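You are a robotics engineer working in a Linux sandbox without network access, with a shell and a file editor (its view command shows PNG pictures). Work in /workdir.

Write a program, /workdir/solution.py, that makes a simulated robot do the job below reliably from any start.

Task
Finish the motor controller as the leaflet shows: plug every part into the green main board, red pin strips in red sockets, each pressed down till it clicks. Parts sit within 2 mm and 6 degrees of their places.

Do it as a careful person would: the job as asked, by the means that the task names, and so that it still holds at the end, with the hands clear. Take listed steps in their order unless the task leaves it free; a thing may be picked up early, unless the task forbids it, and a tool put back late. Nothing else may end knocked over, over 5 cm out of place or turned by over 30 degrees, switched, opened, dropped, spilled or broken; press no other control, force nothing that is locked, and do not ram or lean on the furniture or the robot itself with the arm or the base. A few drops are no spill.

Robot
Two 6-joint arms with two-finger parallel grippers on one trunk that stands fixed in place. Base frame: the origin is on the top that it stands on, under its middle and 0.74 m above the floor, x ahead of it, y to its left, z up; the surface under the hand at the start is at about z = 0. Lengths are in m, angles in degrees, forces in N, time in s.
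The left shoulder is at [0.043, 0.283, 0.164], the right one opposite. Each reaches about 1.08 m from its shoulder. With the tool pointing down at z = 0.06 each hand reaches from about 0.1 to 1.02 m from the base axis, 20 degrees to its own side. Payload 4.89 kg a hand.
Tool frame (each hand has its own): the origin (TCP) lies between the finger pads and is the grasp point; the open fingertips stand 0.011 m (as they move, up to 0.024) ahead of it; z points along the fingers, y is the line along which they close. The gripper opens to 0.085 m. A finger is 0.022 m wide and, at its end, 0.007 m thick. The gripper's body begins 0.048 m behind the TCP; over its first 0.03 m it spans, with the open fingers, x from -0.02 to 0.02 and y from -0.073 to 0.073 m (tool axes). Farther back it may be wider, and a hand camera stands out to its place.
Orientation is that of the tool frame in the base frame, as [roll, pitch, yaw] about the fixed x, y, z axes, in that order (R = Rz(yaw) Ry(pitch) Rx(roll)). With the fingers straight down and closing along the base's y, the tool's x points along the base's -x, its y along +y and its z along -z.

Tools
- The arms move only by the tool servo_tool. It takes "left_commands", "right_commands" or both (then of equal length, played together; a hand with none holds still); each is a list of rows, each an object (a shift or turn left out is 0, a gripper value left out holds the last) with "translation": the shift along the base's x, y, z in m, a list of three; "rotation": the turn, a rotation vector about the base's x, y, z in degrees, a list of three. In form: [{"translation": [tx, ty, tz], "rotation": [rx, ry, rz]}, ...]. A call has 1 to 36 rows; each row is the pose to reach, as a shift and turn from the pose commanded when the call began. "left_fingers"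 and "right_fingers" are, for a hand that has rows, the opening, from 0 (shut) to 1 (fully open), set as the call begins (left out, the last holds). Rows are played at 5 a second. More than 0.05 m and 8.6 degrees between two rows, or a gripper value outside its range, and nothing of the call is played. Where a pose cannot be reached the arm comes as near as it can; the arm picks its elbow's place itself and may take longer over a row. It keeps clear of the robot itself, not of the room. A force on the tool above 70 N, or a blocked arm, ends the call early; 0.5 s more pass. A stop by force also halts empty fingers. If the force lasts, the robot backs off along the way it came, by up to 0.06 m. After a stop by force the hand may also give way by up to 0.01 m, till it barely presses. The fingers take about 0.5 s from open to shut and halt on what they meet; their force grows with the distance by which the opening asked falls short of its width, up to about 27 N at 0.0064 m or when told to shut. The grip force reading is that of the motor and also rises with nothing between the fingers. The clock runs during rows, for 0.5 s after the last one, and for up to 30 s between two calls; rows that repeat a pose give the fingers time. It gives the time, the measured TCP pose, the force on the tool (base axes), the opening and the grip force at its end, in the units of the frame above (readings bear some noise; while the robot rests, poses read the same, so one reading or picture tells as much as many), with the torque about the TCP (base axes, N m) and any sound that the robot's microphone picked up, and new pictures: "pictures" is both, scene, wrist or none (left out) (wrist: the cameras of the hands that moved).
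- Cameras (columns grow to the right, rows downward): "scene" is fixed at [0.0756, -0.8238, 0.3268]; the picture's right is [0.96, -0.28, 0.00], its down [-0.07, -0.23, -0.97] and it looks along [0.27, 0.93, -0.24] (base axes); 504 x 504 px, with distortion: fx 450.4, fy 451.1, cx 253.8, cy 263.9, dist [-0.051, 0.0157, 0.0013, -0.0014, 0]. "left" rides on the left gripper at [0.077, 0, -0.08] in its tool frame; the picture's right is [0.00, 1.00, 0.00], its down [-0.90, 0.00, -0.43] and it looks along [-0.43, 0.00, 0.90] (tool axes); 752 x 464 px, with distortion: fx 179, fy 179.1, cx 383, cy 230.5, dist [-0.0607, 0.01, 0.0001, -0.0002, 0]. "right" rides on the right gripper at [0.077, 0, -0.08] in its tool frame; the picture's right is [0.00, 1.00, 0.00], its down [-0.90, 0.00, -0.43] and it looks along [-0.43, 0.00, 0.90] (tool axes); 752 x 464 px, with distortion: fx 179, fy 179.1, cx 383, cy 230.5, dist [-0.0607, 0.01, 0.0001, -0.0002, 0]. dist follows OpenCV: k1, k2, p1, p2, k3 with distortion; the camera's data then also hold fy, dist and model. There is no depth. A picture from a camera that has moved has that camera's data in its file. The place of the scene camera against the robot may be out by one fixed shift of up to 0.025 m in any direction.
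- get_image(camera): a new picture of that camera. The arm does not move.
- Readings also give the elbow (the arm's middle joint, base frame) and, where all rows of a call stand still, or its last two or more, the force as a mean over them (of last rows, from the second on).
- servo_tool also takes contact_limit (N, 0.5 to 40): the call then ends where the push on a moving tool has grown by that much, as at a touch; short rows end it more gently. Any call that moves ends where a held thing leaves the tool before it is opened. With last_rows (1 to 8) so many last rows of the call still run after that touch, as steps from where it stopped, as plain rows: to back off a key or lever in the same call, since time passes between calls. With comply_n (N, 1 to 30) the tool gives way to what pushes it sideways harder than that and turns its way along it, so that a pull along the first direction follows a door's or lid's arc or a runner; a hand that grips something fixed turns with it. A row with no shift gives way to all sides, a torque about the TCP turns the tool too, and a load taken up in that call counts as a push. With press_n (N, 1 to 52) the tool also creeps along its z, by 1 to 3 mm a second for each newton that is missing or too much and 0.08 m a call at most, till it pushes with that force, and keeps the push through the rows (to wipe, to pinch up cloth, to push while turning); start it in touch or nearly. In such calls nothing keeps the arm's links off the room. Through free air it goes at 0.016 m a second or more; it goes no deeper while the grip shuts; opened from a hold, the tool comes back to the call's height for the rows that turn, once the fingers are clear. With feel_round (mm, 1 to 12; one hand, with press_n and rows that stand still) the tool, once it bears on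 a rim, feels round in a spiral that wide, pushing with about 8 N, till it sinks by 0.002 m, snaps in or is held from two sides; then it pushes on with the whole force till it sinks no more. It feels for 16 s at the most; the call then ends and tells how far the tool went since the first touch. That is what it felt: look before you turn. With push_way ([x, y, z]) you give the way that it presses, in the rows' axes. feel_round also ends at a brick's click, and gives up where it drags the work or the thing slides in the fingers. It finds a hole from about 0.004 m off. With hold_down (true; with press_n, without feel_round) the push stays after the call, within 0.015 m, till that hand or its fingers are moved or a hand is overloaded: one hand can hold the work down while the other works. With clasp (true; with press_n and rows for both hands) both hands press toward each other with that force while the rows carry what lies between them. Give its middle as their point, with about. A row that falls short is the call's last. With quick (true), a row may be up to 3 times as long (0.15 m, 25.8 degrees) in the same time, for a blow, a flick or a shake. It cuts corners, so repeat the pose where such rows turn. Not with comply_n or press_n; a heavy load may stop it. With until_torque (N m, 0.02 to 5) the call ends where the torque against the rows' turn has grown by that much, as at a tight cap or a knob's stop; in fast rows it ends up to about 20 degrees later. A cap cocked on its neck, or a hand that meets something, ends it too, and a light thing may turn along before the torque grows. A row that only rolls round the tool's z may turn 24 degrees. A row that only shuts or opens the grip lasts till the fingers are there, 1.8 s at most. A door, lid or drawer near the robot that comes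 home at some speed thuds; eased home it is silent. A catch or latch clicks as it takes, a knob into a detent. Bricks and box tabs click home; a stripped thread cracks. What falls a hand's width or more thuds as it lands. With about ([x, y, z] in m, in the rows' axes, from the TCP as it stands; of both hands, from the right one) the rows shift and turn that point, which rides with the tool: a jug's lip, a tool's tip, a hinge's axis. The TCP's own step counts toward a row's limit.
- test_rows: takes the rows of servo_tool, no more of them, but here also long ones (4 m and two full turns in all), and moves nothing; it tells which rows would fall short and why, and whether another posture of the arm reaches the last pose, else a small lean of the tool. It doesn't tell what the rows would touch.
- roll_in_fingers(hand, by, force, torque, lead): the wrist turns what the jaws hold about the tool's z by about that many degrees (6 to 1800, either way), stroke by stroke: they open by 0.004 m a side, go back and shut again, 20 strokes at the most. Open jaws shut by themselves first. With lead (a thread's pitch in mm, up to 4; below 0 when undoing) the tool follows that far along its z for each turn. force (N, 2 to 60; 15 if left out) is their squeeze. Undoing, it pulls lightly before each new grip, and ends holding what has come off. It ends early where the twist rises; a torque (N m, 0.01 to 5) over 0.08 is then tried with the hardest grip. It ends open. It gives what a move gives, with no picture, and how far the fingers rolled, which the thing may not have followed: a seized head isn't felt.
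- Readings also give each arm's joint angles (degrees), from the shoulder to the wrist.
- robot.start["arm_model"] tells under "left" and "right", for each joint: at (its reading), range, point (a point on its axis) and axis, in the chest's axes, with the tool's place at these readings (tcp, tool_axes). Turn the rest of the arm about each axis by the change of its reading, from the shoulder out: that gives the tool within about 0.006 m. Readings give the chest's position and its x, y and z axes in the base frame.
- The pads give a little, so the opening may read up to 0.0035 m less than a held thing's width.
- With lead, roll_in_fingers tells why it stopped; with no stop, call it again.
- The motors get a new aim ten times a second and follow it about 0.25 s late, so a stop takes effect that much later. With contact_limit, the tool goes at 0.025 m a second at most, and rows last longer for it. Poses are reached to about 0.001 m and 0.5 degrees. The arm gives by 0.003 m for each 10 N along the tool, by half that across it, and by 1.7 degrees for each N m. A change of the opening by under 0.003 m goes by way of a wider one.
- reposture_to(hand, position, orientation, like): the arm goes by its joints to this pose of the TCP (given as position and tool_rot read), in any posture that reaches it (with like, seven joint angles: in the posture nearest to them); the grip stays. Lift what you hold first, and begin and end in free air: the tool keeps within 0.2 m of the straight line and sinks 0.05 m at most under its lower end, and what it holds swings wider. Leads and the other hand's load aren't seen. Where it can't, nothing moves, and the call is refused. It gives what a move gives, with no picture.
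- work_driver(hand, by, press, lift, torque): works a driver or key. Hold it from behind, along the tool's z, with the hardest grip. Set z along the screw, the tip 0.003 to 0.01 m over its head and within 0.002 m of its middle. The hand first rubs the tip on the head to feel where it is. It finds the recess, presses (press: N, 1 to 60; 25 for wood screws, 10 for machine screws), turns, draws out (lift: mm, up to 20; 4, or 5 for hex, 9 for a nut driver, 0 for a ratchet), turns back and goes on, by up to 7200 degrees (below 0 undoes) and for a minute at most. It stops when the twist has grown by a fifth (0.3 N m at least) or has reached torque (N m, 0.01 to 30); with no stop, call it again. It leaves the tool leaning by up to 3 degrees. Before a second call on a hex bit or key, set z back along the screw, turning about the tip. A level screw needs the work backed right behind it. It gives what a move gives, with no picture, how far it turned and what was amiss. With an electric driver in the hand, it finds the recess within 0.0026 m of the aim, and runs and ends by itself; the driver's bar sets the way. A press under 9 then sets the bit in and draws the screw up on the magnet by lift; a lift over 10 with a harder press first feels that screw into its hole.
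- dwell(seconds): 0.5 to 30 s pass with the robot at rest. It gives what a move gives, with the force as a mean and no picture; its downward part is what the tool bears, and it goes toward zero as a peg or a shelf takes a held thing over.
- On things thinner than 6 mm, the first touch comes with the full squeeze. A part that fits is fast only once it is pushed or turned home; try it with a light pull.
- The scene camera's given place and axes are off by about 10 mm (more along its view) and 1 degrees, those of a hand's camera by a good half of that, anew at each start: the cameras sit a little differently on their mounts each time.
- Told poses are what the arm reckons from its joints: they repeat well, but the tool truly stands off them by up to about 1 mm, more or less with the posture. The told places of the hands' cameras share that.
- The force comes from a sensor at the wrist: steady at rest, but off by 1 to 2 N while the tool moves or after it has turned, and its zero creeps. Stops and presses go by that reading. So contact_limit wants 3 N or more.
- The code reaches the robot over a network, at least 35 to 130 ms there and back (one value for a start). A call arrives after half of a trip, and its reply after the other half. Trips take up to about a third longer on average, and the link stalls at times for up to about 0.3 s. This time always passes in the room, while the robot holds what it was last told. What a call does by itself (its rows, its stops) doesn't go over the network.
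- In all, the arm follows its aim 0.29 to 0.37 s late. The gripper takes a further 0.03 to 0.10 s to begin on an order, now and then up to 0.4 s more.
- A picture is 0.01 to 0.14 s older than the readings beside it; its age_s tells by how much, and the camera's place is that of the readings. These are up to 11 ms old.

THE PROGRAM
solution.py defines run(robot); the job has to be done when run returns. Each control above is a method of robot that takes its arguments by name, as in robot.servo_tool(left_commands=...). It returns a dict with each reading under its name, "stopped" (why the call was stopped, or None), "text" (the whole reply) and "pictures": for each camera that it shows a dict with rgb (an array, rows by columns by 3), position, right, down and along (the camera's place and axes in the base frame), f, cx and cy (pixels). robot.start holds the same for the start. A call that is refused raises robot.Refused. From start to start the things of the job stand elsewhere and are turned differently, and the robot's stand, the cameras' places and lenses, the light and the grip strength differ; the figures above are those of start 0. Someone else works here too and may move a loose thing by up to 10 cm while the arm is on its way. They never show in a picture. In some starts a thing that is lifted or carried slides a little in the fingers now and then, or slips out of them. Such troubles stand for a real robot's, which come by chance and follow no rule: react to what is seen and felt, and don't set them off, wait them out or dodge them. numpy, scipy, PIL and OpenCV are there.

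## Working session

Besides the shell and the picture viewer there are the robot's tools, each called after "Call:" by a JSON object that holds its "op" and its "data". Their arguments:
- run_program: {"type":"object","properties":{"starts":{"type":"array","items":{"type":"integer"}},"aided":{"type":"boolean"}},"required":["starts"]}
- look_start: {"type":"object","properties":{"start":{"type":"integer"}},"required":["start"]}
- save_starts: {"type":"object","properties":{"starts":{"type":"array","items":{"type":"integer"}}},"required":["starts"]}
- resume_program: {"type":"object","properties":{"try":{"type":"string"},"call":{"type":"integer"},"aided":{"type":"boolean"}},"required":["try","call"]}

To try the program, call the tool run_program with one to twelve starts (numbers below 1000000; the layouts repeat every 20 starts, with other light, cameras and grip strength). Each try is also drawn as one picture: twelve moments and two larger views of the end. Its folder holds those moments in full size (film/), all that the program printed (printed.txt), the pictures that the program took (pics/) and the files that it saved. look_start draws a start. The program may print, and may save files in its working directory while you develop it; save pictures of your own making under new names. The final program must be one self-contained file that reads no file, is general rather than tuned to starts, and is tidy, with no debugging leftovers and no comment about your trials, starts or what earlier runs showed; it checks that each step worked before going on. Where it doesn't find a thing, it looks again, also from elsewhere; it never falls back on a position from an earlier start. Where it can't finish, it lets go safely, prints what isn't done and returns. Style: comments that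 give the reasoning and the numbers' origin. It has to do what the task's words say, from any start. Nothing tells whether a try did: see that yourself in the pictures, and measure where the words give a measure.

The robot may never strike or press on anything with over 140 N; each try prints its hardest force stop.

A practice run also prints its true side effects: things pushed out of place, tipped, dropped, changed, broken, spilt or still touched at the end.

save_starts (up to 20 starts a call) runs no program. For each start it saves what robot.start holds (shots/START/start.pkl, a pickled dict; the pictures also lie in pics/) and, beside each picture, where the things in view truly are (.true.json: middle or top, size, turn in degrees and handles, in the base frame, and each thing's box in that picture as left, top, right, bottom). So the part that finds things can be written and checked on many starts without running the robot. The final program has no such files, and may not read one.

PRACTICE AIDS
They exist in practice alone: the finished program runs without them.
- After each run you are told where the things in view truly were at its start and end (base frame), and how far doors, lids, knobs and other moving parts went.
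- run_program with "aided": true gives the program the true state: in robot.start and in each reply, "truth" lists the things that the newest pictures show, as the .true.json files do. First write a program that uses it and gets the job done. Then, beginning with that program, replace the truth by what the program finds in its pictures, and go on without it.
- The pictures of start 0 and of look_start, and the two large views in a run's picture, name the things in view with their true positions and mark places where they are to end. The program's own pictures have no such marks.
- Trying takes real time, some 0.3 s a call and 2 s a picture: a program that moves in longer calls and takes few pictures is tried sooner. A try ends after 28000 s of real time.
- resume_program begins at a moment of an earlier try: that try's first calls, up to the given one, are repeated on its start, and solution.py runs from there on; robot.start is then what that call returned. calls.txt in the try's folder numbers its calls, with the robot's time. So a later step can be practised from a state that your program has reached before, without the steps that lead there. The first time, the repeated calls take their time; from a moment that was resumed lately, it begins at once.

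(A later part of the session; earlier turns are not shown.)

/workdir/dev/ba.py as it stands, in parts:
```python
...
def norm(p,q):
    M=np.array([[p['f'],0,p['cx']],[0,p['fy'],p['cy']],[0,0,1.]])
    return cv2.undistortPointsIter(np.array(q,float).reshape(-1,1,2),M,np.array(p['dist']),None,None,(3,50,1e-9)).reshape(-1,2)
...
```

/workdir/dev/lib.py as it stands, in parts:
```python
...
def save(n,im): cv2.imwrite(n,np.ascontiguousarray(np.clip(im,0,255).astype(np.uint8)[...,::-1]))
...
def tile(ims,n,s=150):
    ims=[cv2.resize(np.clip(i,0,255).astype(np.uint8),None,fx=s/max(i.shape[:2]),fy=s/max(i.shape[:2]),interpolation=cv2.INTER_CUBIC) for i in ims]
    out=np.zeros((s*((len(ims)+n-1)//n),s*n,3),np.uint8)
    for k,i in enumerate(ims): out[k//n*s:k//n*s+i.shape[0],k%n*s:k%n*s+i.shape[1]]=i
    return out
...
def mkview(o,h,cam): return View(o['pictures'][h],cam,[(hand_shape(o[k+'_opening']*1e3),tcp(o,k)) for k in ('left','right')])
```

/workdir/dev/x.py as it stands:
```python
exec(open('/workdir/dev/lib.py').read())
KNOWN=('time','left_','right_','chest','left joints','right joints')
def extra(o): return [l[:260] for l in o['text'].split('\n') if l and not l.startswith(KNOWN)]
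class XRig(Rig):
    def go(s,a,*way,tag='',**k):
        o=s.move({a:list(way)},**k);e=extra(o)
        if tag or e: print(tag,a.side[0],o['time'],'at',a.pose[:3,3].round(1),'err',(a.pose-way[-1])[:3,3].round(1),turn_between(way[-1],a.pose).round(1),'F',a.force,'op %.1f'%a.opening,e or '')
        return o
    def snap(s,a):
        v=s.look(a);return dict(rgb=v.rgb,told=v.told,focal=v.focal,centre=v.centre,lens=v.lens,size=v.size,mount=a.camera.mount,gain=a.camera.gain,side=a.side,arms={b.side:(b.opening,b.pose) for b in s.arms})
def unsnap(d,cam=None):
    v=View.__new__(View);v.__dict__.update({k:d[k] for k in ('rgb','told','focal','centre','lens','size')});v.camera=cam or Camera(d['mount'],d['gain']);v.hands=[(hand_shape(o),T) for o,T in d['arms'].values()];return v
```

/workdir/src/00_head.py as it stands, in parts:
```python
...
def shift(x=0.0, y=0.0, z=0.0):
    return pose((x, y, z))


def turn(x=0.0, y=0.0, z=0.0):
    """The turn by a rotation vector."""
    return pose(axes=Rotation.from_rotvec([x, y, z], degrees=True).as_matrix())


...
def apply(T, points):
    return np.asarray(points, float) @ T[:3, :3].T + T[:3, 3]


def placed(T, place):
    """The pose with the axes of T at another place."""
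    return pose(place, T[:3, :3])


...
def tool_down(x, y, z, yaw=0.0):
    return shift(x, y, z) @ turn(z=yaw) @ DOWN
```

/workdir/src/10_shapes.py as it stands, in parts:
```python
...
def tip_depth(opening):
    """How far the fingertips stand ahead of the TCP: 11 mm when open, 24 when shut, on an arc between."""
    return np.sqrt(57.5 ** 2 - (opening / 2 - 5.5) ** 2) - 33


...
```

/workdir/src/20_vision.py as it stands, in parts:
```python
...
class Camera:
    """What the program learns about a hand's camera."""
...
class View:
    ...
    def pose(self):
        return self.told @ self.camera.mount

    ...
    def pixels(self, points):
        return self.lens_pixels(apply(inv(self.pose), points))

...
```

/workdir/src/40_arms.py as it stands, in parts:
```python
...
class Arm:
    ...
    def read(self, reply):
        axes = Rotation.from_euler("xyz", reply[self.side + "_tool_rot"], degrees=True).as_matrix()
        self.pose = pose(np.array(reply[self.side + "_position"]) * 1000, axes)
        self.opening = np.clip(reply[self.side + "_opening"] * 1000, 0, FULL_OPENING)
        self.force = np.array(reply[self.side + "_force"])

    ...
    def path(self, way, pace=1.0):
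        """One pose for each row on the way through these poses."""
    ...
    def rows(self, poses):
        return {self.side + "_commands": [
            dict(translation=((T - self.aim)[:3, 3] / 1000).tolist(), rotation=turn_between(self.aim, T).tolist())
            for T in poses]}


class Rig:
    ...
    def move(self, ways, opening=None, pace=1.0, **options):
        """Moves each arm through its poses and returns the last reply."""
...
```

Call:
{"op": "run_program", "data": {"starts": [5]}}

```text
start 5: the program ran to its end; ended at 95 s after 158 calls; force stops 0; side effects: none; picture: runs/008_start5/film.png
truly, at the start (base frame, m): green main board middle [0.372, 0.021, 0.021], turned -91.0 degrees; purple stepper driver middle [0.477, 0.267, 0.019], turned -168.0 degrees; purple stepper driver middle [0.502, 0.162, 0.019], turned -52.0 degrees; purple stepper driver middle [0.272, -0.042, 0.019], turned -154.0 degrees; purple stepper driver middle [0.468, 0.223, 0.019], turned -147.0 degrees; blue processor board middle [0.31, 0.281, 0.015], turned 11.0 degrees; black radio module middle [0.334, 0.22, 0.015], turned 142.0 degrees; black relay middle [0.552, 0.027, 0.012], turned -34.0 degrees; red blade fuse middle [0.327, -0.244, 0.01], turned -60.0 degrees; yellow blade fuse middle [0.43, -0.141, 0.029], turned -30.0 degrees; orange terminal block middle [0.494, -0.163, 0.019], turned 75.0 degrees; white buzzer middle [0.479, -0.227, 0.017], turned -85.0 degrees; motor controller leaflet middle [0.67, 0.041, 0.133], turned -90.0 degrees; grey work mat middle [0.367, 0.021, 0.013], turned -91.0 degrees
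truly, at the end (base frame, m): green main board middle [0.372, 0.021, 0.021], turned -91.0 degrees; purple stepper driver middle [0.477, 0.267, 0.019], turned -168.0 degrees; purple stepper driver middle [0.502, 0.162, 0.019], turned -52.0 degrees; purple stepper driver middle [0.272, -0.042, 0.019], turned -154.0 degrees; purple stepper driver middle [0.468, 0.223, 0.019], turned -147.0 degrees; blue processor board middle [0.31, 0.281, 0.015], turned 11.0 degrees; black radio module middle [0.334, 0.22, 0.015], turned 142.0 degrees; black relay middle [0.552, 0.027, 0.012], turned -34.0 degrees; red blade fuse middle [0.327, -0.244, 0.01], turned -60.0 degrees; yellow blade fuse middle [0.43, -0.141, 0.029], turned -30.0 degrees; orange terminal block middle [0.494, -0.163, 0.019], turned 75.0 degrees; white buzzer middle [0.479, -0.227, 0.017], turned -85.0 degrees; grey work mat middle [0.367, 0.021, 0.013], turned -91.0 degrees
[377.5  25.   33.1] -90.00000000000001
5 [-4.65  0.06 -1.36  0.67  0.31 -0.05] [372.55  21.12  33.81] -90.39552181091068 0.12774994044137047 0.9147103221985857
4 [ 1.3   7.28 10.4  -0.03  0.2  -0.74] [372.53  21.91  33.52] -89.9563885675179 0.1594905277066911 1.2772488660423849
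big r 50.4 at [379.4 -99.9  70.3] err [-0.6  0.1  0.3] [ 0.2  0.2 -0. ] F [-0.5  0.3  0.5] op 29.5 
    [ 0.1 -0.4 -0.8] [-0.1 -0.3 -0. ]
    [0.7 0.6 0.2] [-0.1 -0.3 -0. ]
    [ 0.3 -0.4  0.3] [ 0.2  0.2 -0. ]
  dn [ -0.8   0.  -10.1]
  dn [ -0.5   0.  -13.3]
big r 58.0 at [399.5 -84.7  70.2] err [-0.5  0.3  0.2] [ 0.1  0.1 -0.1] F [-0.3 -0.2 -0.9] op 29.5 
    [ 0.6 -0.4 -0.6] [-0.12 -0.26 -0.1 ]
    [-0.1  0.2  0.7] [0.15 0.16 0.4 ]
    [-0.2  0.3 -0.4] [ 0.15  0.16 -0.1 ]
  dn [ -0.1   0.1 -10.4]
  dn [ -0.2   0.1 -13.6]
big r 65.6 at [420.2 -69.8  69.9] err [ 0.2  0.2 -0.1] [-0.1  0.2 -0. ] F [-0.1  0.4 -0.9] op 29.5 
    [ 0.1  0.1 -0.2] [-0.23 -0.19  0.  ]
    [-0.2 -0.6  0.5] [ 0.42 -0.04  0.  ]
    [ 0.3  0.4 -0.3] [ 0.01  0.14 -0.  ]
  dn [  0.    0.1 -10. ]
  dn [ -0.1   0.3 -13.1]
big r 73.1 at [439.5 -55.1  69.8] err [-0.5 -0.1 -0.2] [-0.2  0.1 -0.2] F [ 0.2  0.  -0.2] op 29.5 
    [ 0.8  0.  -0.3] [ 0.35 -0.2   0.3 ]
    [-0.5 -0.1  0.6] [-0.09  0.05 -0.2 ]
    [ 0.1  0.4 -0.2] [-0.09  0.05  0.3 ]
  dn [  0.    0.5 -10.5]
  dn [  0.    0.6 -13.6]
170 0 BJBBBBBBBBBB
170 35 JBBBBBBBBBBB
170 60 JBBBBBBBBBBB
200 0 JBBBBBBBBBBB
200 35 BBBBBBBBBBBB
200 60 JBBBBBBBBBBJ
230 0 JBBBBBBBBBBB
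230 35 BBBBBBBBBBBB
230 60 BBBBBBBBBBBJ
right hand would fall short: row 9, 10, 11 (row 9: joint 6 at its end (1 is at the shoulder); short by 0.004 m and 26.0 degrees; no clear posture reaches the last pose from here; it does with the tool turned by [3.0, -15.0, 0.0] degrees about the base axes)
```

```bash
cd /workdir
cat > solution.py <<'E'
exec(open('/workdir/dev/x.py').read())
def run(robot):
    g=XRig(robot);L,R=g.arms
    def test(a,*way):
        o=robot.test_rows(**a.rows(a.path(way,3)))['text']
        return '.' if 'every row' in o else 'O' if 'other arm' in o else 'B' if "robot's body" in o else 'J' if 'joint' in o else 'x'
    g.move({a:[tool_down(450,a.sign*330,300)] for a in g.arms},opening=20)
    for park in ((450,-420,450),(520,-300,500)):
        g.move({R:[tool_down(*park)],L:[tool_down(350,0,120,-40)]})
        for r in (150,180,210,240):
            s=''
            for az in (-20,0,20,40,60):
                x,y=60+r*np.cos(np.radians(az)),-420+r*np.sin(np.radians(az))
                for yaw in (-135,-45,45): s+=test(L,tool_down(x,y,100,yaw),tool_down(x,y,32,yaw))
                s+=' '
            print(park,r,s)
    g.move({L:[tool_down(450,420,450)]});g.move({R:[tool_down(400,-330,120)]})
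    print([(r,z,test(R,tool_down(60+r,-420,z))) for z in (32,100) for r in (235,245,255,265)])
    print([(r,ty,test(R,shift(60+r,-420,32)@turn(y=ty)@DOWN)) for r,ty in ((170,20),(170,30),(400,-40),(370,-40),(340,-20),(310,-20))])
    # hands close together
    C=shift(350,0,130)
    for yb in (0,90):
        A=C@turn(x=45)@shift(z=24)@DOWN;B=lambda d:C@turn(x=-45)@shift(z=24+11+d)@turn(z=yb)@DOWN
        g.go(R,A,tag='A');g.go(L,B(60),tag='B')
        print([(d,test(L,B(d))) for d in (30,20,10,5,3,2,1,0,-2,-5)])
    o=g.go(L,B(12),tag='B12');o=g.go(L,B(1.5),tag='B',contact_limit=3,pictures='both');o=g.go(L,B(-3),tag='B',contact_limit=3)
    g.go(L,B(80))
    A=C@turn(x=90)@shift(z=24)@DOWN;B=lambda d:C@turn(x=-90)@shift(z=24+d)@turn(z=90)@DOWN
    g.go(R,A,tag='A',opening=26);g.go(L,B(40),tag='B',opening=35)
    print([(d,test(L,B(d))) for d in (30,20,10,5,2,0,-2,-5)])
    o=g.go(L,B(-3),tag='B',contact_limit=3,pictures='both')
E

```

```text
(no output)
```

Call:
{"op": "run_program", "data": {"starts": [5], "aided": true}}

```text
start 5: the program ran to its end; ended at 54 s after 178 calls; force stops 0; side effects: none; picture: runs/009_start5/film.png
truly, at the start (base frame, m): green main board middle [0.372, 0.021, 0.021], turned -91.0 degrees; purple stepper driver middle [0.477, 0.267, 0.019], turned -168.0 degrees; purple stepper driver middle [0.502, 0.162, 0.019], turned -52.0 degrees; purple stepper driver middle [0.272, -0.042, 0.019], turned -154.0 degrees; purple stepper driver middle [0.468, 0.223, 0.019], turned -147.0 degrees; blue processor board middle [0.31, 0.281, 0.015], turned 11.0 degrees; black radio module middle [0.334, 0.22, 0.015], turned 142.0 degrees; black relay middle [0.552, 0.027, 0.012], turned -34.0 degrees;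 red blade fuse middle [0.327, -0.244, 0.01], turned -60.0 degrees; yellow blade fuse middle [0.43, -0.141, 0.029], turned -30.0 degrees; orange terminal block middle [0.494, -0.163, 0.019], turned 75.0 degrees; white buzzer middle [0.479, -0.227, 0.017], turned -85.0 degrees; motor controller leaflet middle [0.67, 0.041, 0.133], turned -90.0 degrees; grey work mat middle [0.367, 0.021, 0.013], turned -91.0 degrees
truly, at the end (base frame, m): green main board middle [0.372, 0.021, 0.021], turned -91.0 degrees; purple stepper driver middle [0.477, 0.267, 0.019], turned -168.0 degrees; purple stepper driver middle [0.502, 0.162, 0.019], turned -52.0 degrees; purple stepper driver middle [0.272, -0.042, 0.019], turned -154.0 degrees; purple stepper driver middle [0.468, 0.223, 0.019], turned -147.0 degrees; blue processor board middle [0.31, 0.281, 0.015], turned 11.0 degrees; black radio module middle [0.334, 0.22, 0.015], turned 142.0 degrees; black relay middle [0.552, 0.027, 0.012], turned -34.0 degrees; yellow blade fuse middle [0.429, -0.141, 0.028], turned -33.0 degrees; orange terminal block middle [0.494, -0.163, 0.019], turned 75.0 degrees; white buzzer middle [0.479, -0.227, 0.017], turned -85.0 degrees; grey work mat middle [0.367, 0.021, 0.013], turned -91.0 degrees; motor controller leaflet middle [0.67, 0.041, 0.133], turned -90.0 degrees
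20, 450) 180 JJJ OOO OOO OOO OOO 
(450, -420, 450) 210 JJJ ... .O. OOO OOO 
(450, -420, 450) 240 JJJ ... ... .OO OOO 
(520, -300, 500) 150 BOB ... OOO OOO OOO 
(520, -300, 500) 180 JJJ ... ... OOO OOO 
(520, -300, 500) 210 JJJ ... ... ... OOO 
(520, -300, 500) 240 JJJ ... ... ... OOO 
[(235, 32, 'B'), (245, 32, '.'), (255, 32, '.'), (265, 32, '.'), (235, 100, '.'), (245, 100, '.'), (255, 100, '.'), (265, 100, '.')]
[(170, 20, '.'), (170, 30, '.'), (400, -40, 'B'), (370, -40, 'B'), (340, -20, 'B'), (310, -20, 'B')]
A r 31.2 at [349.9 -16.8 147.3] err [-0.1  0.2  0.3] [-0.1  0.1  0. ] F [-0.6  0.6 -2. ] op 20.0 
B l 34.2 at [350.   67.5 197.3] err [0.  0.3 0.1] [ 0.2 -0.1 -0.2] F [-2.  -2.2 -0.6] op 20.0 
[(30, '.'), (20, '.'), (10, '.'), (5, '.'), (3, '.'), (2, '.'), (1, '.'), (0, '.'), (-2, '.'), (-5, '.')]
A r 36.6 at [350.  -16.9 147.4] err [0.  0.1 0.4] [-0.   0.1  0. ] F [-0.7  1.1 -2.4] op 20.0 
B l 40.0 at [349.9  67.2 197.1] err [-0.1  0.  -0.1] [-0.  -0.1 -0.2] F [-2.3 -3.6  0.6] op 20.0 
[(30, '.'), (20, '.'), (10, '.'), (5, '.'), (3, '.'), (2, '.'), (1, '.'), (0, '.'), (-2, '.'), (-5, '.')]
B12 l 42.4 at [349.6  33.5 163.3] err [-0.4  0.3  0.1] [-0.  -0.1 -0.3] F [-2.6 -3.8  1.8] op 20.0 
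B l 43.8 at [349.7  26.3 156.4] err [-0.3  0.5  0.6] [-0.1 -0.1 -0.3] F [0.1 1.9 1.3] op 20.3 
B l 45.0 at [349.5  23.2 154. ] err [-0.5  0.6  1.4] [-0.1  0.  -0.4] F [-1.3  2.2  3.5] op 20.9 
A r 49.7 at [349.4 -19.8 149.1] err [-0.6  4.2 19.1] [-3.7  0.3 -0.4] F [-1.5  2.6 -4.3] op 25.9 ['the right forearm leant on something, up to 122 N', 'hardest press of base, trunk or arm so far: 81 N', 'stops so far: 1', 'stopped in row 7 (right hand): the arm was blocked (forearm on something outside); the commanded pose is now the measured one']
B l 51.8 at [349.7  64.9 134.1] err [-0.3  0.9  4.1] [ 2.5 -0.1 -0. ] F [-1.  -0.1  2.5] op 35.3 ["left hand out of reach, approached as far as the arm can: row 6 (row 6: the arm can't take that pose from this posture; short by 0.004 m and 2.0 degrees)", 'hardest press of base, trunk or arm so far: 81 N', 'stops so far: 1']
[(30, '.'), (20, '.'), (10, 'x'), (5, 'x'), (2, 'x'), (0, 'x'), (-2, 'x'), (-5, 'x')]
B l 54.2 at [349.8  50.3 132.9] err [-0.2 29.3  2.9] [ 1.5 -0.  -0.1] F [ 0.  -0.3 -0.5] op 35.3 ["left hand out of reach, approached as far as the arm can: row 1 (row 1: the arm can't take that pose from this posture; short by 0.029 m and 2.0 degrees)", 'hardest press of base, trunk or arm so far: 81 N', 'stops so far: 1']
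```

```bash
cd /workdir
cat > solution.py <<'E'
exec(open('/workdir/dev/x.py').read())
def run(robot):
    g=XRig(robot);L,R=g.arms;cal=pickle.load(open('/workdir/runs/008_start5/out.pkl','rb'));out={}
    for a in g.arms:a.camera.mount=cal[a.side]['mount']
    B=shift(372.53,21.9,33.3)@turn(z=-90.65)
    g.move({a:[tool_down(420,a.sign*330,250)] for a in g.arms},opening=30)
    def pick(n,x,y,tipz,yaw,w):
        P=tool_down(x,y,tipz+tip_depth(w),yaw)
        g.go(R,placed(P,[x,y,100]),opening=w+12);g.go(R,shift(z=25)@P);out[n+'_hov']=g.snap(R);g.go(R,P,contact_limit=4,tag=n);out[n+'_pre']=g.snap(R)
        g.go(R,R.aim,opening=0,tag='shut');g.go(R,placed(P,[x-30,y,100]));out[n+'_up']=g.snap(R)
    C=shift(330,-60,190)
    def show(n,yaws):
        LP=C@turn(x=-45)@turn(z=90)@DOWN
        for k,yaw in enumerate(yaws):
            g.go(R,C@turn(x=45)@turn(z=yaw)@shift(z=26)@DOWN)
            if k==0:g.go(L,LP@shift(-130,0,0),LP@shift(-75,0,33),opening=0)
            out[n+'_show%d'%k]=g.snap(L)
        g.go(L,LP@shift(-130,0,0),tool_down(400,300,200))
    def put(n,place,yaw,tipz,w):
        P=B@shift(*place)@turn(z=yaw)@shift(z=tipz+tip_depth(w))@DOWN
        g.go(R,shift(z=40)@P,shift(z=10)@P,tag='over');out[n+'_over']=g.snap(R)
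        g.go(R,shift(z=-2)@P,contact_limit=3,tag='in');print('  gap',(R.pose-P)[2,3]);out[n+'_in']=g.snap(R)
        if (R.pose-P)[2,3]>3: g.go(R,R.aim,press_n=10,feel_round=2.5,tag='feel')
        for f in (6,12,20):g.go(R,R.aim,R.aim,R.aim,press_n=f,tag='press')
        g.go(R,R.aim,opening=w+8);g.go(R,shift(z=40)@P);out[n+'_done']=g.snap(R)
        o=robot.get_image(camera='right');print([(t['centre'],t['yaw'],t['tilt']) for t in o['truth'] if n in t['name']])
    pick('buzzer',479,-227,18.5,5,14);show('buzzer',(-60,-15,30,75));put('buzzer',(17,-42),90,4.5,14)
    pick('terminal',494,-163,22,-15,21);show('terminal',(-90,-30,30,90));put('terminal',(50,-42),-90,8,21)
    pick('fuse',327,-244,9,30,19);show('fuse',(-90,-30,30,90))
    pickle.dump(out,open('out.pkl','wb'))
E

```

```text
(no output)
```

Call:
{"op": "run_program", "data": {"starts": [5], "aided": true}}

```text
start 5: the program ran to its end; ended at 119 s after 78 calls; force stops 0; side effects: wj fuse10 is still touched; picture: runs/010_start5/film.png
truly, at the start (base frame, m): green main board middle [0.372, 0.021, 0.021], turned -91.0 degrees; purple stepper driver middle [0.477, 0.267, 0.019], turned -168.0 degrees; purple stepper driver middle [0.502, 0.162, 0.019], turned -52.0 degrees; purple stepper driver middle [0.272, -0.042, 0.019], turned -154.0 degrees; purple stepper driver middle [0.468, 0.223, 0.019], turned -147.0 degrees; blue processor board middle [0.31, 0.281, 0.015], turned 11.0 degrees; black radio module middle [0.334, 0.22, 0.015], turned 142.0 degrees; black relay middle [0.552, 0.027, 0.012], turned -34.0 degrees; red blade fuse middle [0.327, -0.244, 0.01], turned -60.0 degrees; yellow blade fuse middle [0.43, -0.141, 0.029], turned -30.0 degrees; orange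 terminal block middle [0.494, -0.163, 0.019], turned 75.0 degrees; white buzzer middle [0.479, -0.227, 0.017], turned -85.0 degrees; motor controller leaflet middle [0.67, 0.041, 0.133], turned -90.0 degrees; grey work mat middle [0.367, 0.021, 0.013], turned -91.0 degrees
truly, at the end (base frame, m): green main board middle [0.372, 0.021, 0.021], turned -91.0 degrees; purple stepper driver middle [0.477, 0.267, 0.019], turned -168.0 degrees; purple stepper driver middle [0.502, 0.163, 0.019], turned -52.0 degrees; purple stepper driver middle [0.272, -0.042, 0.019], turned -154.0 degrees; purple stepper driver middle [0.468, 0.223, 0.019], turned -147.0 degrees; blue processor board middle [0.31, 0.281, 0.015], turned 11.0 degrees; black radio module middle [0.334, 0.22, 0.015], turned 142.0 degrees; black relay middle [0.552, 0.027, 0.012], turned -34.0 degrees; red blade fuse middle [0.33, -0.062, 0.192], turned 0.0 degrees; yellow blade fuse middle [0.428, -0.14, 0.028], turned -35.0 degrees; orange terminal block middle [0.329, -0.028, 0.038], turned -91.0 degrees; white buzzer middle [0.33, 0.005, 0.036], turned -91.0 degrees; grey work mat middle [0.367, 0.021, 0.013], turned -91.0 degrees; motor controller leaflet middle [0.67, 0.041, 0.133], turned -90.0 degrees
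42.9] err [-0.4 -0.1 -0.1] [-0.2 -0.  -0.2] F [0.1 0.3 0.3] op 25.6 
shut r 9.0 at [ 478.6 -227.2   42.7] err [-0.4 -0.2 -0.3] [-0.2 -0.  -0.2] F [0.2 0.2 0.2] op 14.0 
over r 32.8 at [329.9   5.2  71.9] err [-0.4 -0.2 -0.4] [ 0.2  0.1 -0.1] F [ 0.5 -0.4 -0.5] op 14.0 
in r 34.3 at [329.8   4.6  66.5] err [-0.5 -0.8  6.2] [ 0.1  0.1 -0.2] F [-0.1  0.1 -0.4] op 14.0 ["stopped in row 2 (right hand): the force on the tool changed by as much as was asked; the commanded pose now lies on the row's line, as far along as the tool got"]
  gap 4.219568547200346
feel r 36.5 at [330.5   4.4  61.5] err [ 0.7 -0.2 -5. ] [-0.3 -0.1  0. ] F [-0.2  0.   1.5] op 14.0 ['the right tool went since the first touch: [0.0001, -0.0001, -0.0008]', 'heard: snap', 'stopped in row 2 (right hand): it sank and bears again, or is held from two sides; the commanded pose is now the measured one']
press r 38.1 at [330.5   4.4  61.5] err [0. 0. 0.] [0. 0. 0.] F [-0.9 -1.1  5.6] op 14.0 
press r 39.7 at [330.5   4.4  61.5] err [0. 0. 0.] [0. 0. 0.] F [-2.2 -2.4 11.1] op 14.0 
press r 41.3 at [330.6   4.5  61.5] err [0.1 0.1 0. ] [0. 0. 0.] F [-4.5 -4.6 21.5] op 14.0 
[([0.33, 0.004, 0.036], -91.0, 0)]
terminal r 49.9 at [ 493.3 -162.7   38.6] err [-0.7  0.3 -7.7] [ 0.1 -0.1  0. ] F [ 0.2  0.3 -0.1] op 32.4 
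shut r 51.4 at [ 493.3 -162.7   38.5] err [-0.7  0.3 -7.8] [ 0.1 -0.1  0. ] F [ 0.2  0.3 -0.5] op 20.9 
over r 77.1 at [329.1 -27.5  67.9] err [-0.9  0.1 -7.7] [-0.  -0.2  0.1] F [ 2.9  1.7 -1.2] op 20.9 
in r 78.5 at [329.2 -27.7  63.4] err [-0.8 -0.1 -0.2] [-0.  -0.1  0.1] F [0.3 0.7 1.3] op 20.9 ["stopped in row 2 (right hand): the force on the tool changed by as much as was asked; the commanded pose now lies on the row's line, as far along as the tool got"]
  gap -2.1821961869479978
press r 80.2 at [329.3 -27.6  63.3] err [ 0.1  0.1 -0.1] [0. 0. 0.] F [-0.2  0.1  5.5] op 20.9 
press r 81.8 at [330.3 -28.2  59.4] err [ 1.  -0.6 -3.9] [-0.2 -0.3 -0.1] F [ 3.  -3.6  1.6] op 20.9 
press r 83.4 at [330.5 -28.3  57.7] err [ 0.2 -0.1 -1.7] [0.2 0.1 0.2] F [ 0.3 -7.7 21. ] op 21.2 ['heard: snap']
[([0.329, -0.028, 0.038], -91.0, 0)]
fuse r 94.8 at [ 326.  -243.4   31.7] err [-1.   0.6 -1.7] [0.2 0.  0. ] F [-0.7  0.9  0.3] op 30.8 ["stopped in row 2 (right hand): the force on the tool changed by as much as was asked; the commanded pose now lies on the row's line, as far along as the tool got"]
shut r 96.4 at [ 326.  -243.2   32.2] err [0.  0.2 0.5] [ 0.  -0.1  0. ] F [ 0.  -0.1  1.8] op 19.3
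```

```bash
cd /workdir && cat runs/010_start5/printed.txt | head -20
```

```text
buzzer r 7.0 at [ 478.6 -227.1   42.9] err [-0.4 -0.1 -0.1] [-0.2 -0.  -0.2] F [0.1 0.3 0.3] op 25.6 
shut r 9.0 at [ 478.6 -227.2   42.7] err [-0.4 -0.2 -0.3] [-0.2 -0.  -0.2] F [0.2 0.2 0.2] op 14.0 
over r 32.8 at [329.9   5.2  71.9] err [-0.4 -0.2 -0.4] [ 0.2  0.1 -0.1] F [ 0.5 -0.4 -0.5] op 14.0 
in r 34.3 at [329.8   4.6  66.5] err [-0.5 -0.8  6.2] [ 0.1  0.1 -0.2] F [-0.1  0.1 -0.4] op 14.0 ["stopped in row 2 (right hand): the force on the tool changed by as much as was asked; the commanded pose now lies on the row's line, as far along as the tool got"]
  gap 4.219568547200346
feel r 36.5 at [330.5   4.4  61.5] err [ 0.7 -0.2 -5. ] [-0.3 -0.1  0. ] F [-0.2  0.   1.5] op 14.0 ['the right tool went since the first touch: [0.0001, -0.0001, -0.0008]', 'heard: snap', 'stopped in row 2 (right hand): it sank and bears again, or is held from two sides; the commanded pose is now the measured one']
press r 38.1 at [330.5   4.4  61.5] err [0. 0. 0.] [0. 0. 0.] F [-0.9 -1.1  5.6] op 14.0 
press r 39.7 at [330.5   4.4  61.5] err [0. 0. 0.] [0. 0. 0.] F [-2.2 -2.4 11.1] op 14.0 
press r 41.3 at [330.6   4.5  61.5] err [0.1 0.1 0. ] [0. 0. 0.] F [-4.5 -4.6 21.5] op 14.0 
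[([0.33, 0.004, 0.036], -91.0, 0)]
terminal r 49.9 at [ 493.3 -162.7   38.6] err [-0.7  0.3 -7.7] [ 0.1 -0.1  0. ] F [ 0.2  0.3 -0.1] op 32.4 
shut r 51.4 at [ 493.3 -162.7   38.5] err [-0.7  0.3 -7.8] [ 0.1 -0.1  0. ] F [ 0.2  0.3 -0.5] op 20.9 
over r 77.1 at [329.1 -27.5  67.9] err [-0.9  0.1 -7.7] [-0.  -0.2  0.1] F [ 2.9  1.7 -1.2] op 20.9 
in r 78.5 at [329.2 -27.7  63.4] err [-0.8 -0.1 -0.2] [-0.  -0.1  0.1] F [0.3 0.7 1.3] op 20.9 ["stopped in row 2 (right hand): the force on the tool changed by as much as was asked; the commanded pose now lies on the row's line, as far along as the tool got"]
  gap -2.1821961869479978
press r 80.2 at [329.3 -27.6  63.3] err [ 0.1  0.1 -0.1] [0. 0. 0.] F [-0.2  0.1  5.5] op 20.9 
press r 81.8 at [330.3 -28.2  59.4] err [ 1.  -0.6 -3.9] [-0.2 -0.3 -0.1] F [ 3.  -3.6  1.6] op 20.9 
press r 83.4 at [330.5 -28.3  57.7] err [ 0.2 -0.1 -1.7] [0.2 0.1 0.2] F [ 0.3 -7.7 21. ] op 21.2 ['heard: snap']
[([0.329, -0.028, 0.038], -91.0, 0)]
fuse r 94.8 at [ 326.  -243.4   31.7] err [-1.   0.6 -1.7] [0.2 0.  0. ] F [-0.7  0.9  0.3] op 30.8 ["stopped in row 2 (right hand): the force on the tool changed by as much as was asked; the commanded pose now lies on the row's line, as far along as the tool got"]
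```

```bash
cd /workdir
cat > dev/t1.py <<'E'
exec(open('/workdir/dev/x.py').read())
o=pickle.load(open('runs/010_start5/out.pkl','rb'));ims=[]
for n in ('buzzer','terminal','fuse'):
    for k in range(4):
        v=unsnap(o[f'{n}_show{k}']);u=v.pixels(np.array([330,-60,190.])).astype(int);ims.append(v.rgb[max(0,u[1]-90):u[1]+90,u[0]-90:u[0]+90])
save('/tmp/a.png',tile(ims,4,360))
E
python3 dev/t1.py
```

```text
(no output)
```

View /tmp/a.png

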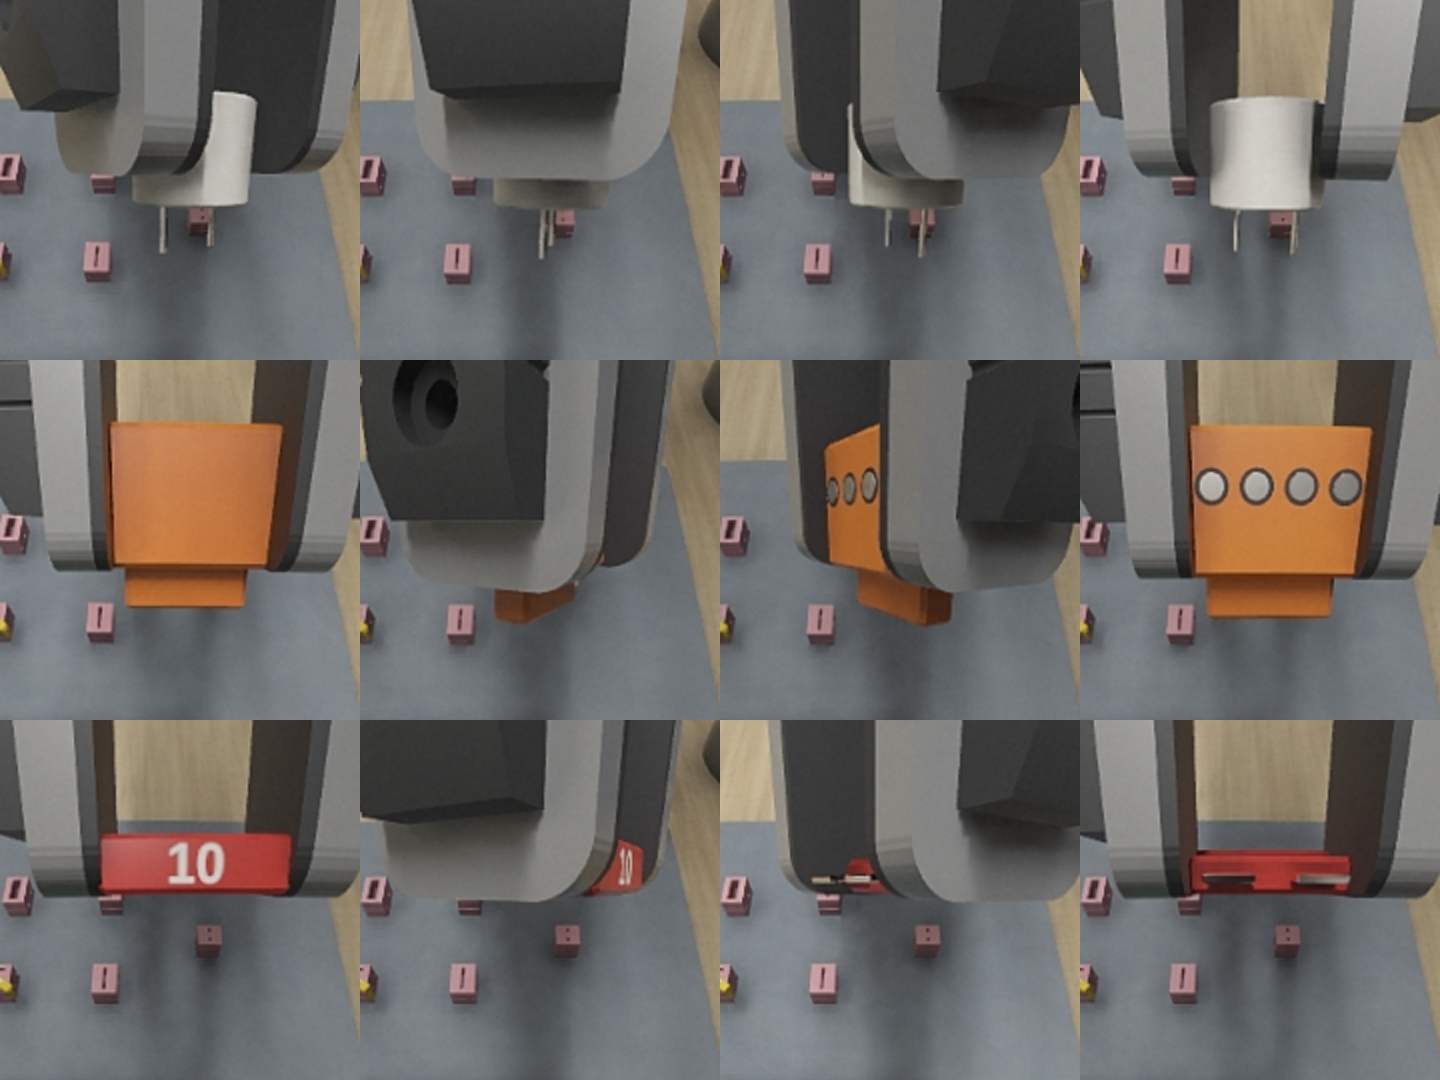

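```bash
cd /workdir && cat > dev/t1.py <<'E'
exec(open('/workdir/dev/x.py').read())
o=pickle.load(open('runs/010_start5/out.pkl','rb'));ims=[]
for n in ('buzzer','terminal','fuse'):
    for k in ('hov','pre','up','over'):
        if f'{n}_{k}' not in o: continue
        d=o[f'{n}_{k}'];v=unsnap(d);u=v.pixels(apply(d['arms']['right'][1],[0,0,47 if k=='hov' else 22])).astype(int);ims.append(v.rgb[max(0,u[1]-40):u[1]+40,u[0]-40:u[0]+40])
save('/tmp/a.png',tile(ims,4,320))
E
python3 dev/t1.py
```

```text
(no output)
```

View /tmp/a.png

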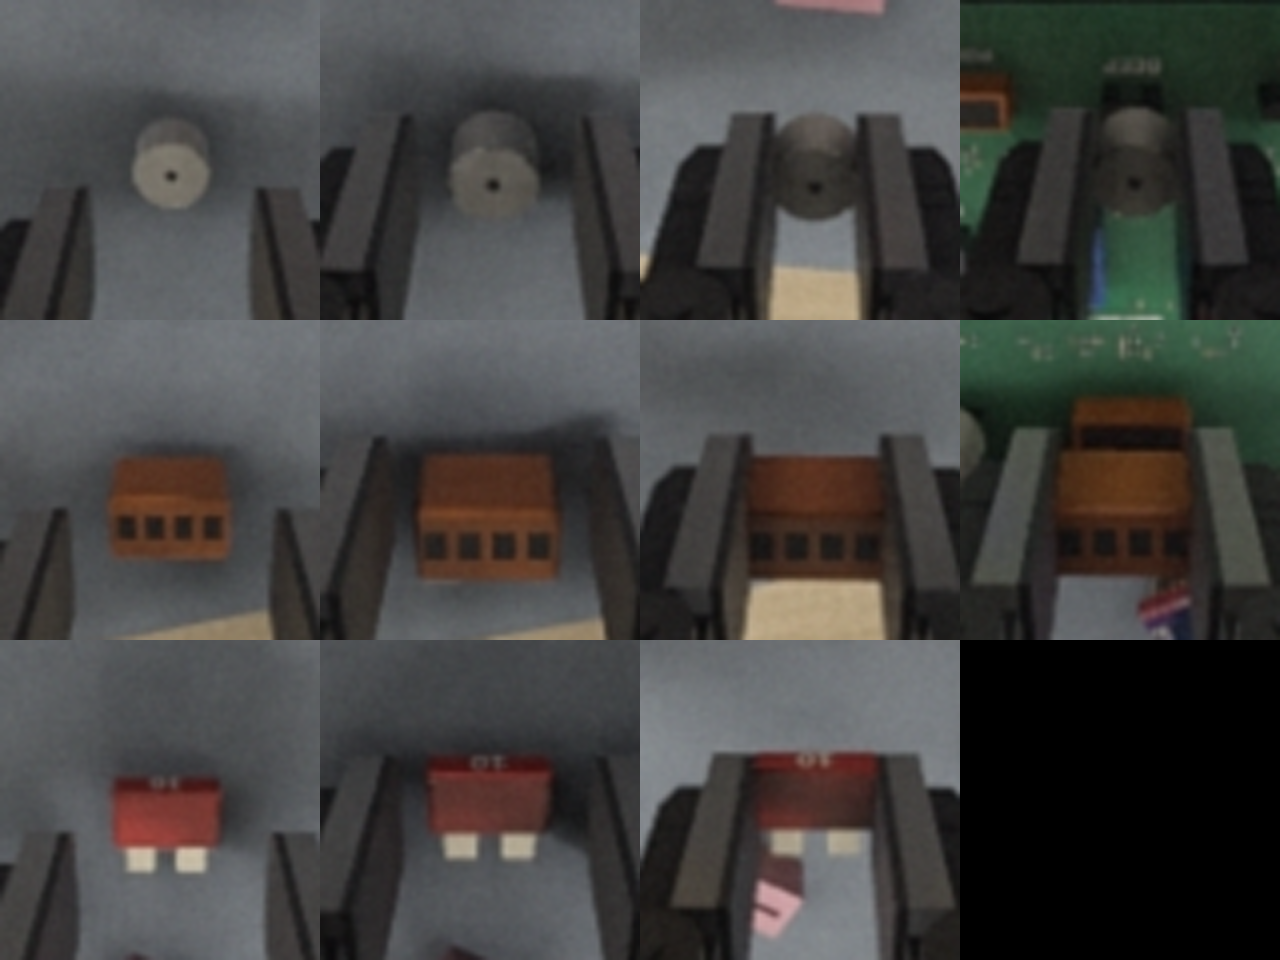

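```bash
cd /workdir && cat >> dev/lib.py <<'E'
def load7(s):
    o=pickle.load(open(f'/workdir/runs/007_start{s}/out.pkl','rb'));c=pickle.load(open(f'/workdir/dev/cal_007_start{s}.pkl','rb'))
    cams={h:Camera(c[h][0]) for h in c};o['cams']=cams;o['board']=c['left'][1]
    o['S']=[mkview(r,h,cams[h]) for r in o['survey'] for h in cams]
    o['things']=list({(t['name'],tuple(t['centre'])):t for r in o['survey'] for t in r['truth']}.values())
    return o
E
cat > dev/t1.py <<'E'
exec(open('/workdir/dev/x.py').read())
o=load7(1);M=shift(322.5,124.5,0)@turn(z=-89.2)
V=o['S']+[mkview(r,h,o['cams'][h]) for t,h,rs in o['parts'] for r in rs]
def tv(x0,x1,y0,y1,z,c):
    Y,X=np.mgrid[y1:y0:-c,x0:x1:c];P=apply(M,np.dstack([X,Y,X*0+z]));im=np.zeros(P.shape);best=np.full(X.shape,1e9)
    for v in V:
        s=v.pixels(P).astype(np.float32);d=np.linalg.norm((P-v.pose[:3,3])*[1,1,.4],axis=-1);b=(d<best)&(cv2.remap(v.free,s,None,0)>0)
        im[b]=cv2.remap(v.rgb,s,None,cv2.INTER_CUBIC)[b];best[b]=d[b]
    for x in range(x0,x1,20):cv2.putText(im,str(x),(int((x-x0)/c),12),0,.35,(255,255,0));im[::4,int((x-x0)/c)]=255
    for y in range(y1,y0,-20):cv2.putText(im,str(y),(0,int((y1-y)/c)),0,.35,(255,255,0));im[int((y1-y)/c),::4]=255
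    return im
save('/tmp/a.png',np.hstack([tv(-360,-120,-180,100,26.5,1/3),tv(140,300,-180,100,26.5,1/3)]))
E
python3 dev/t1.py
```

```text
(no output)
```

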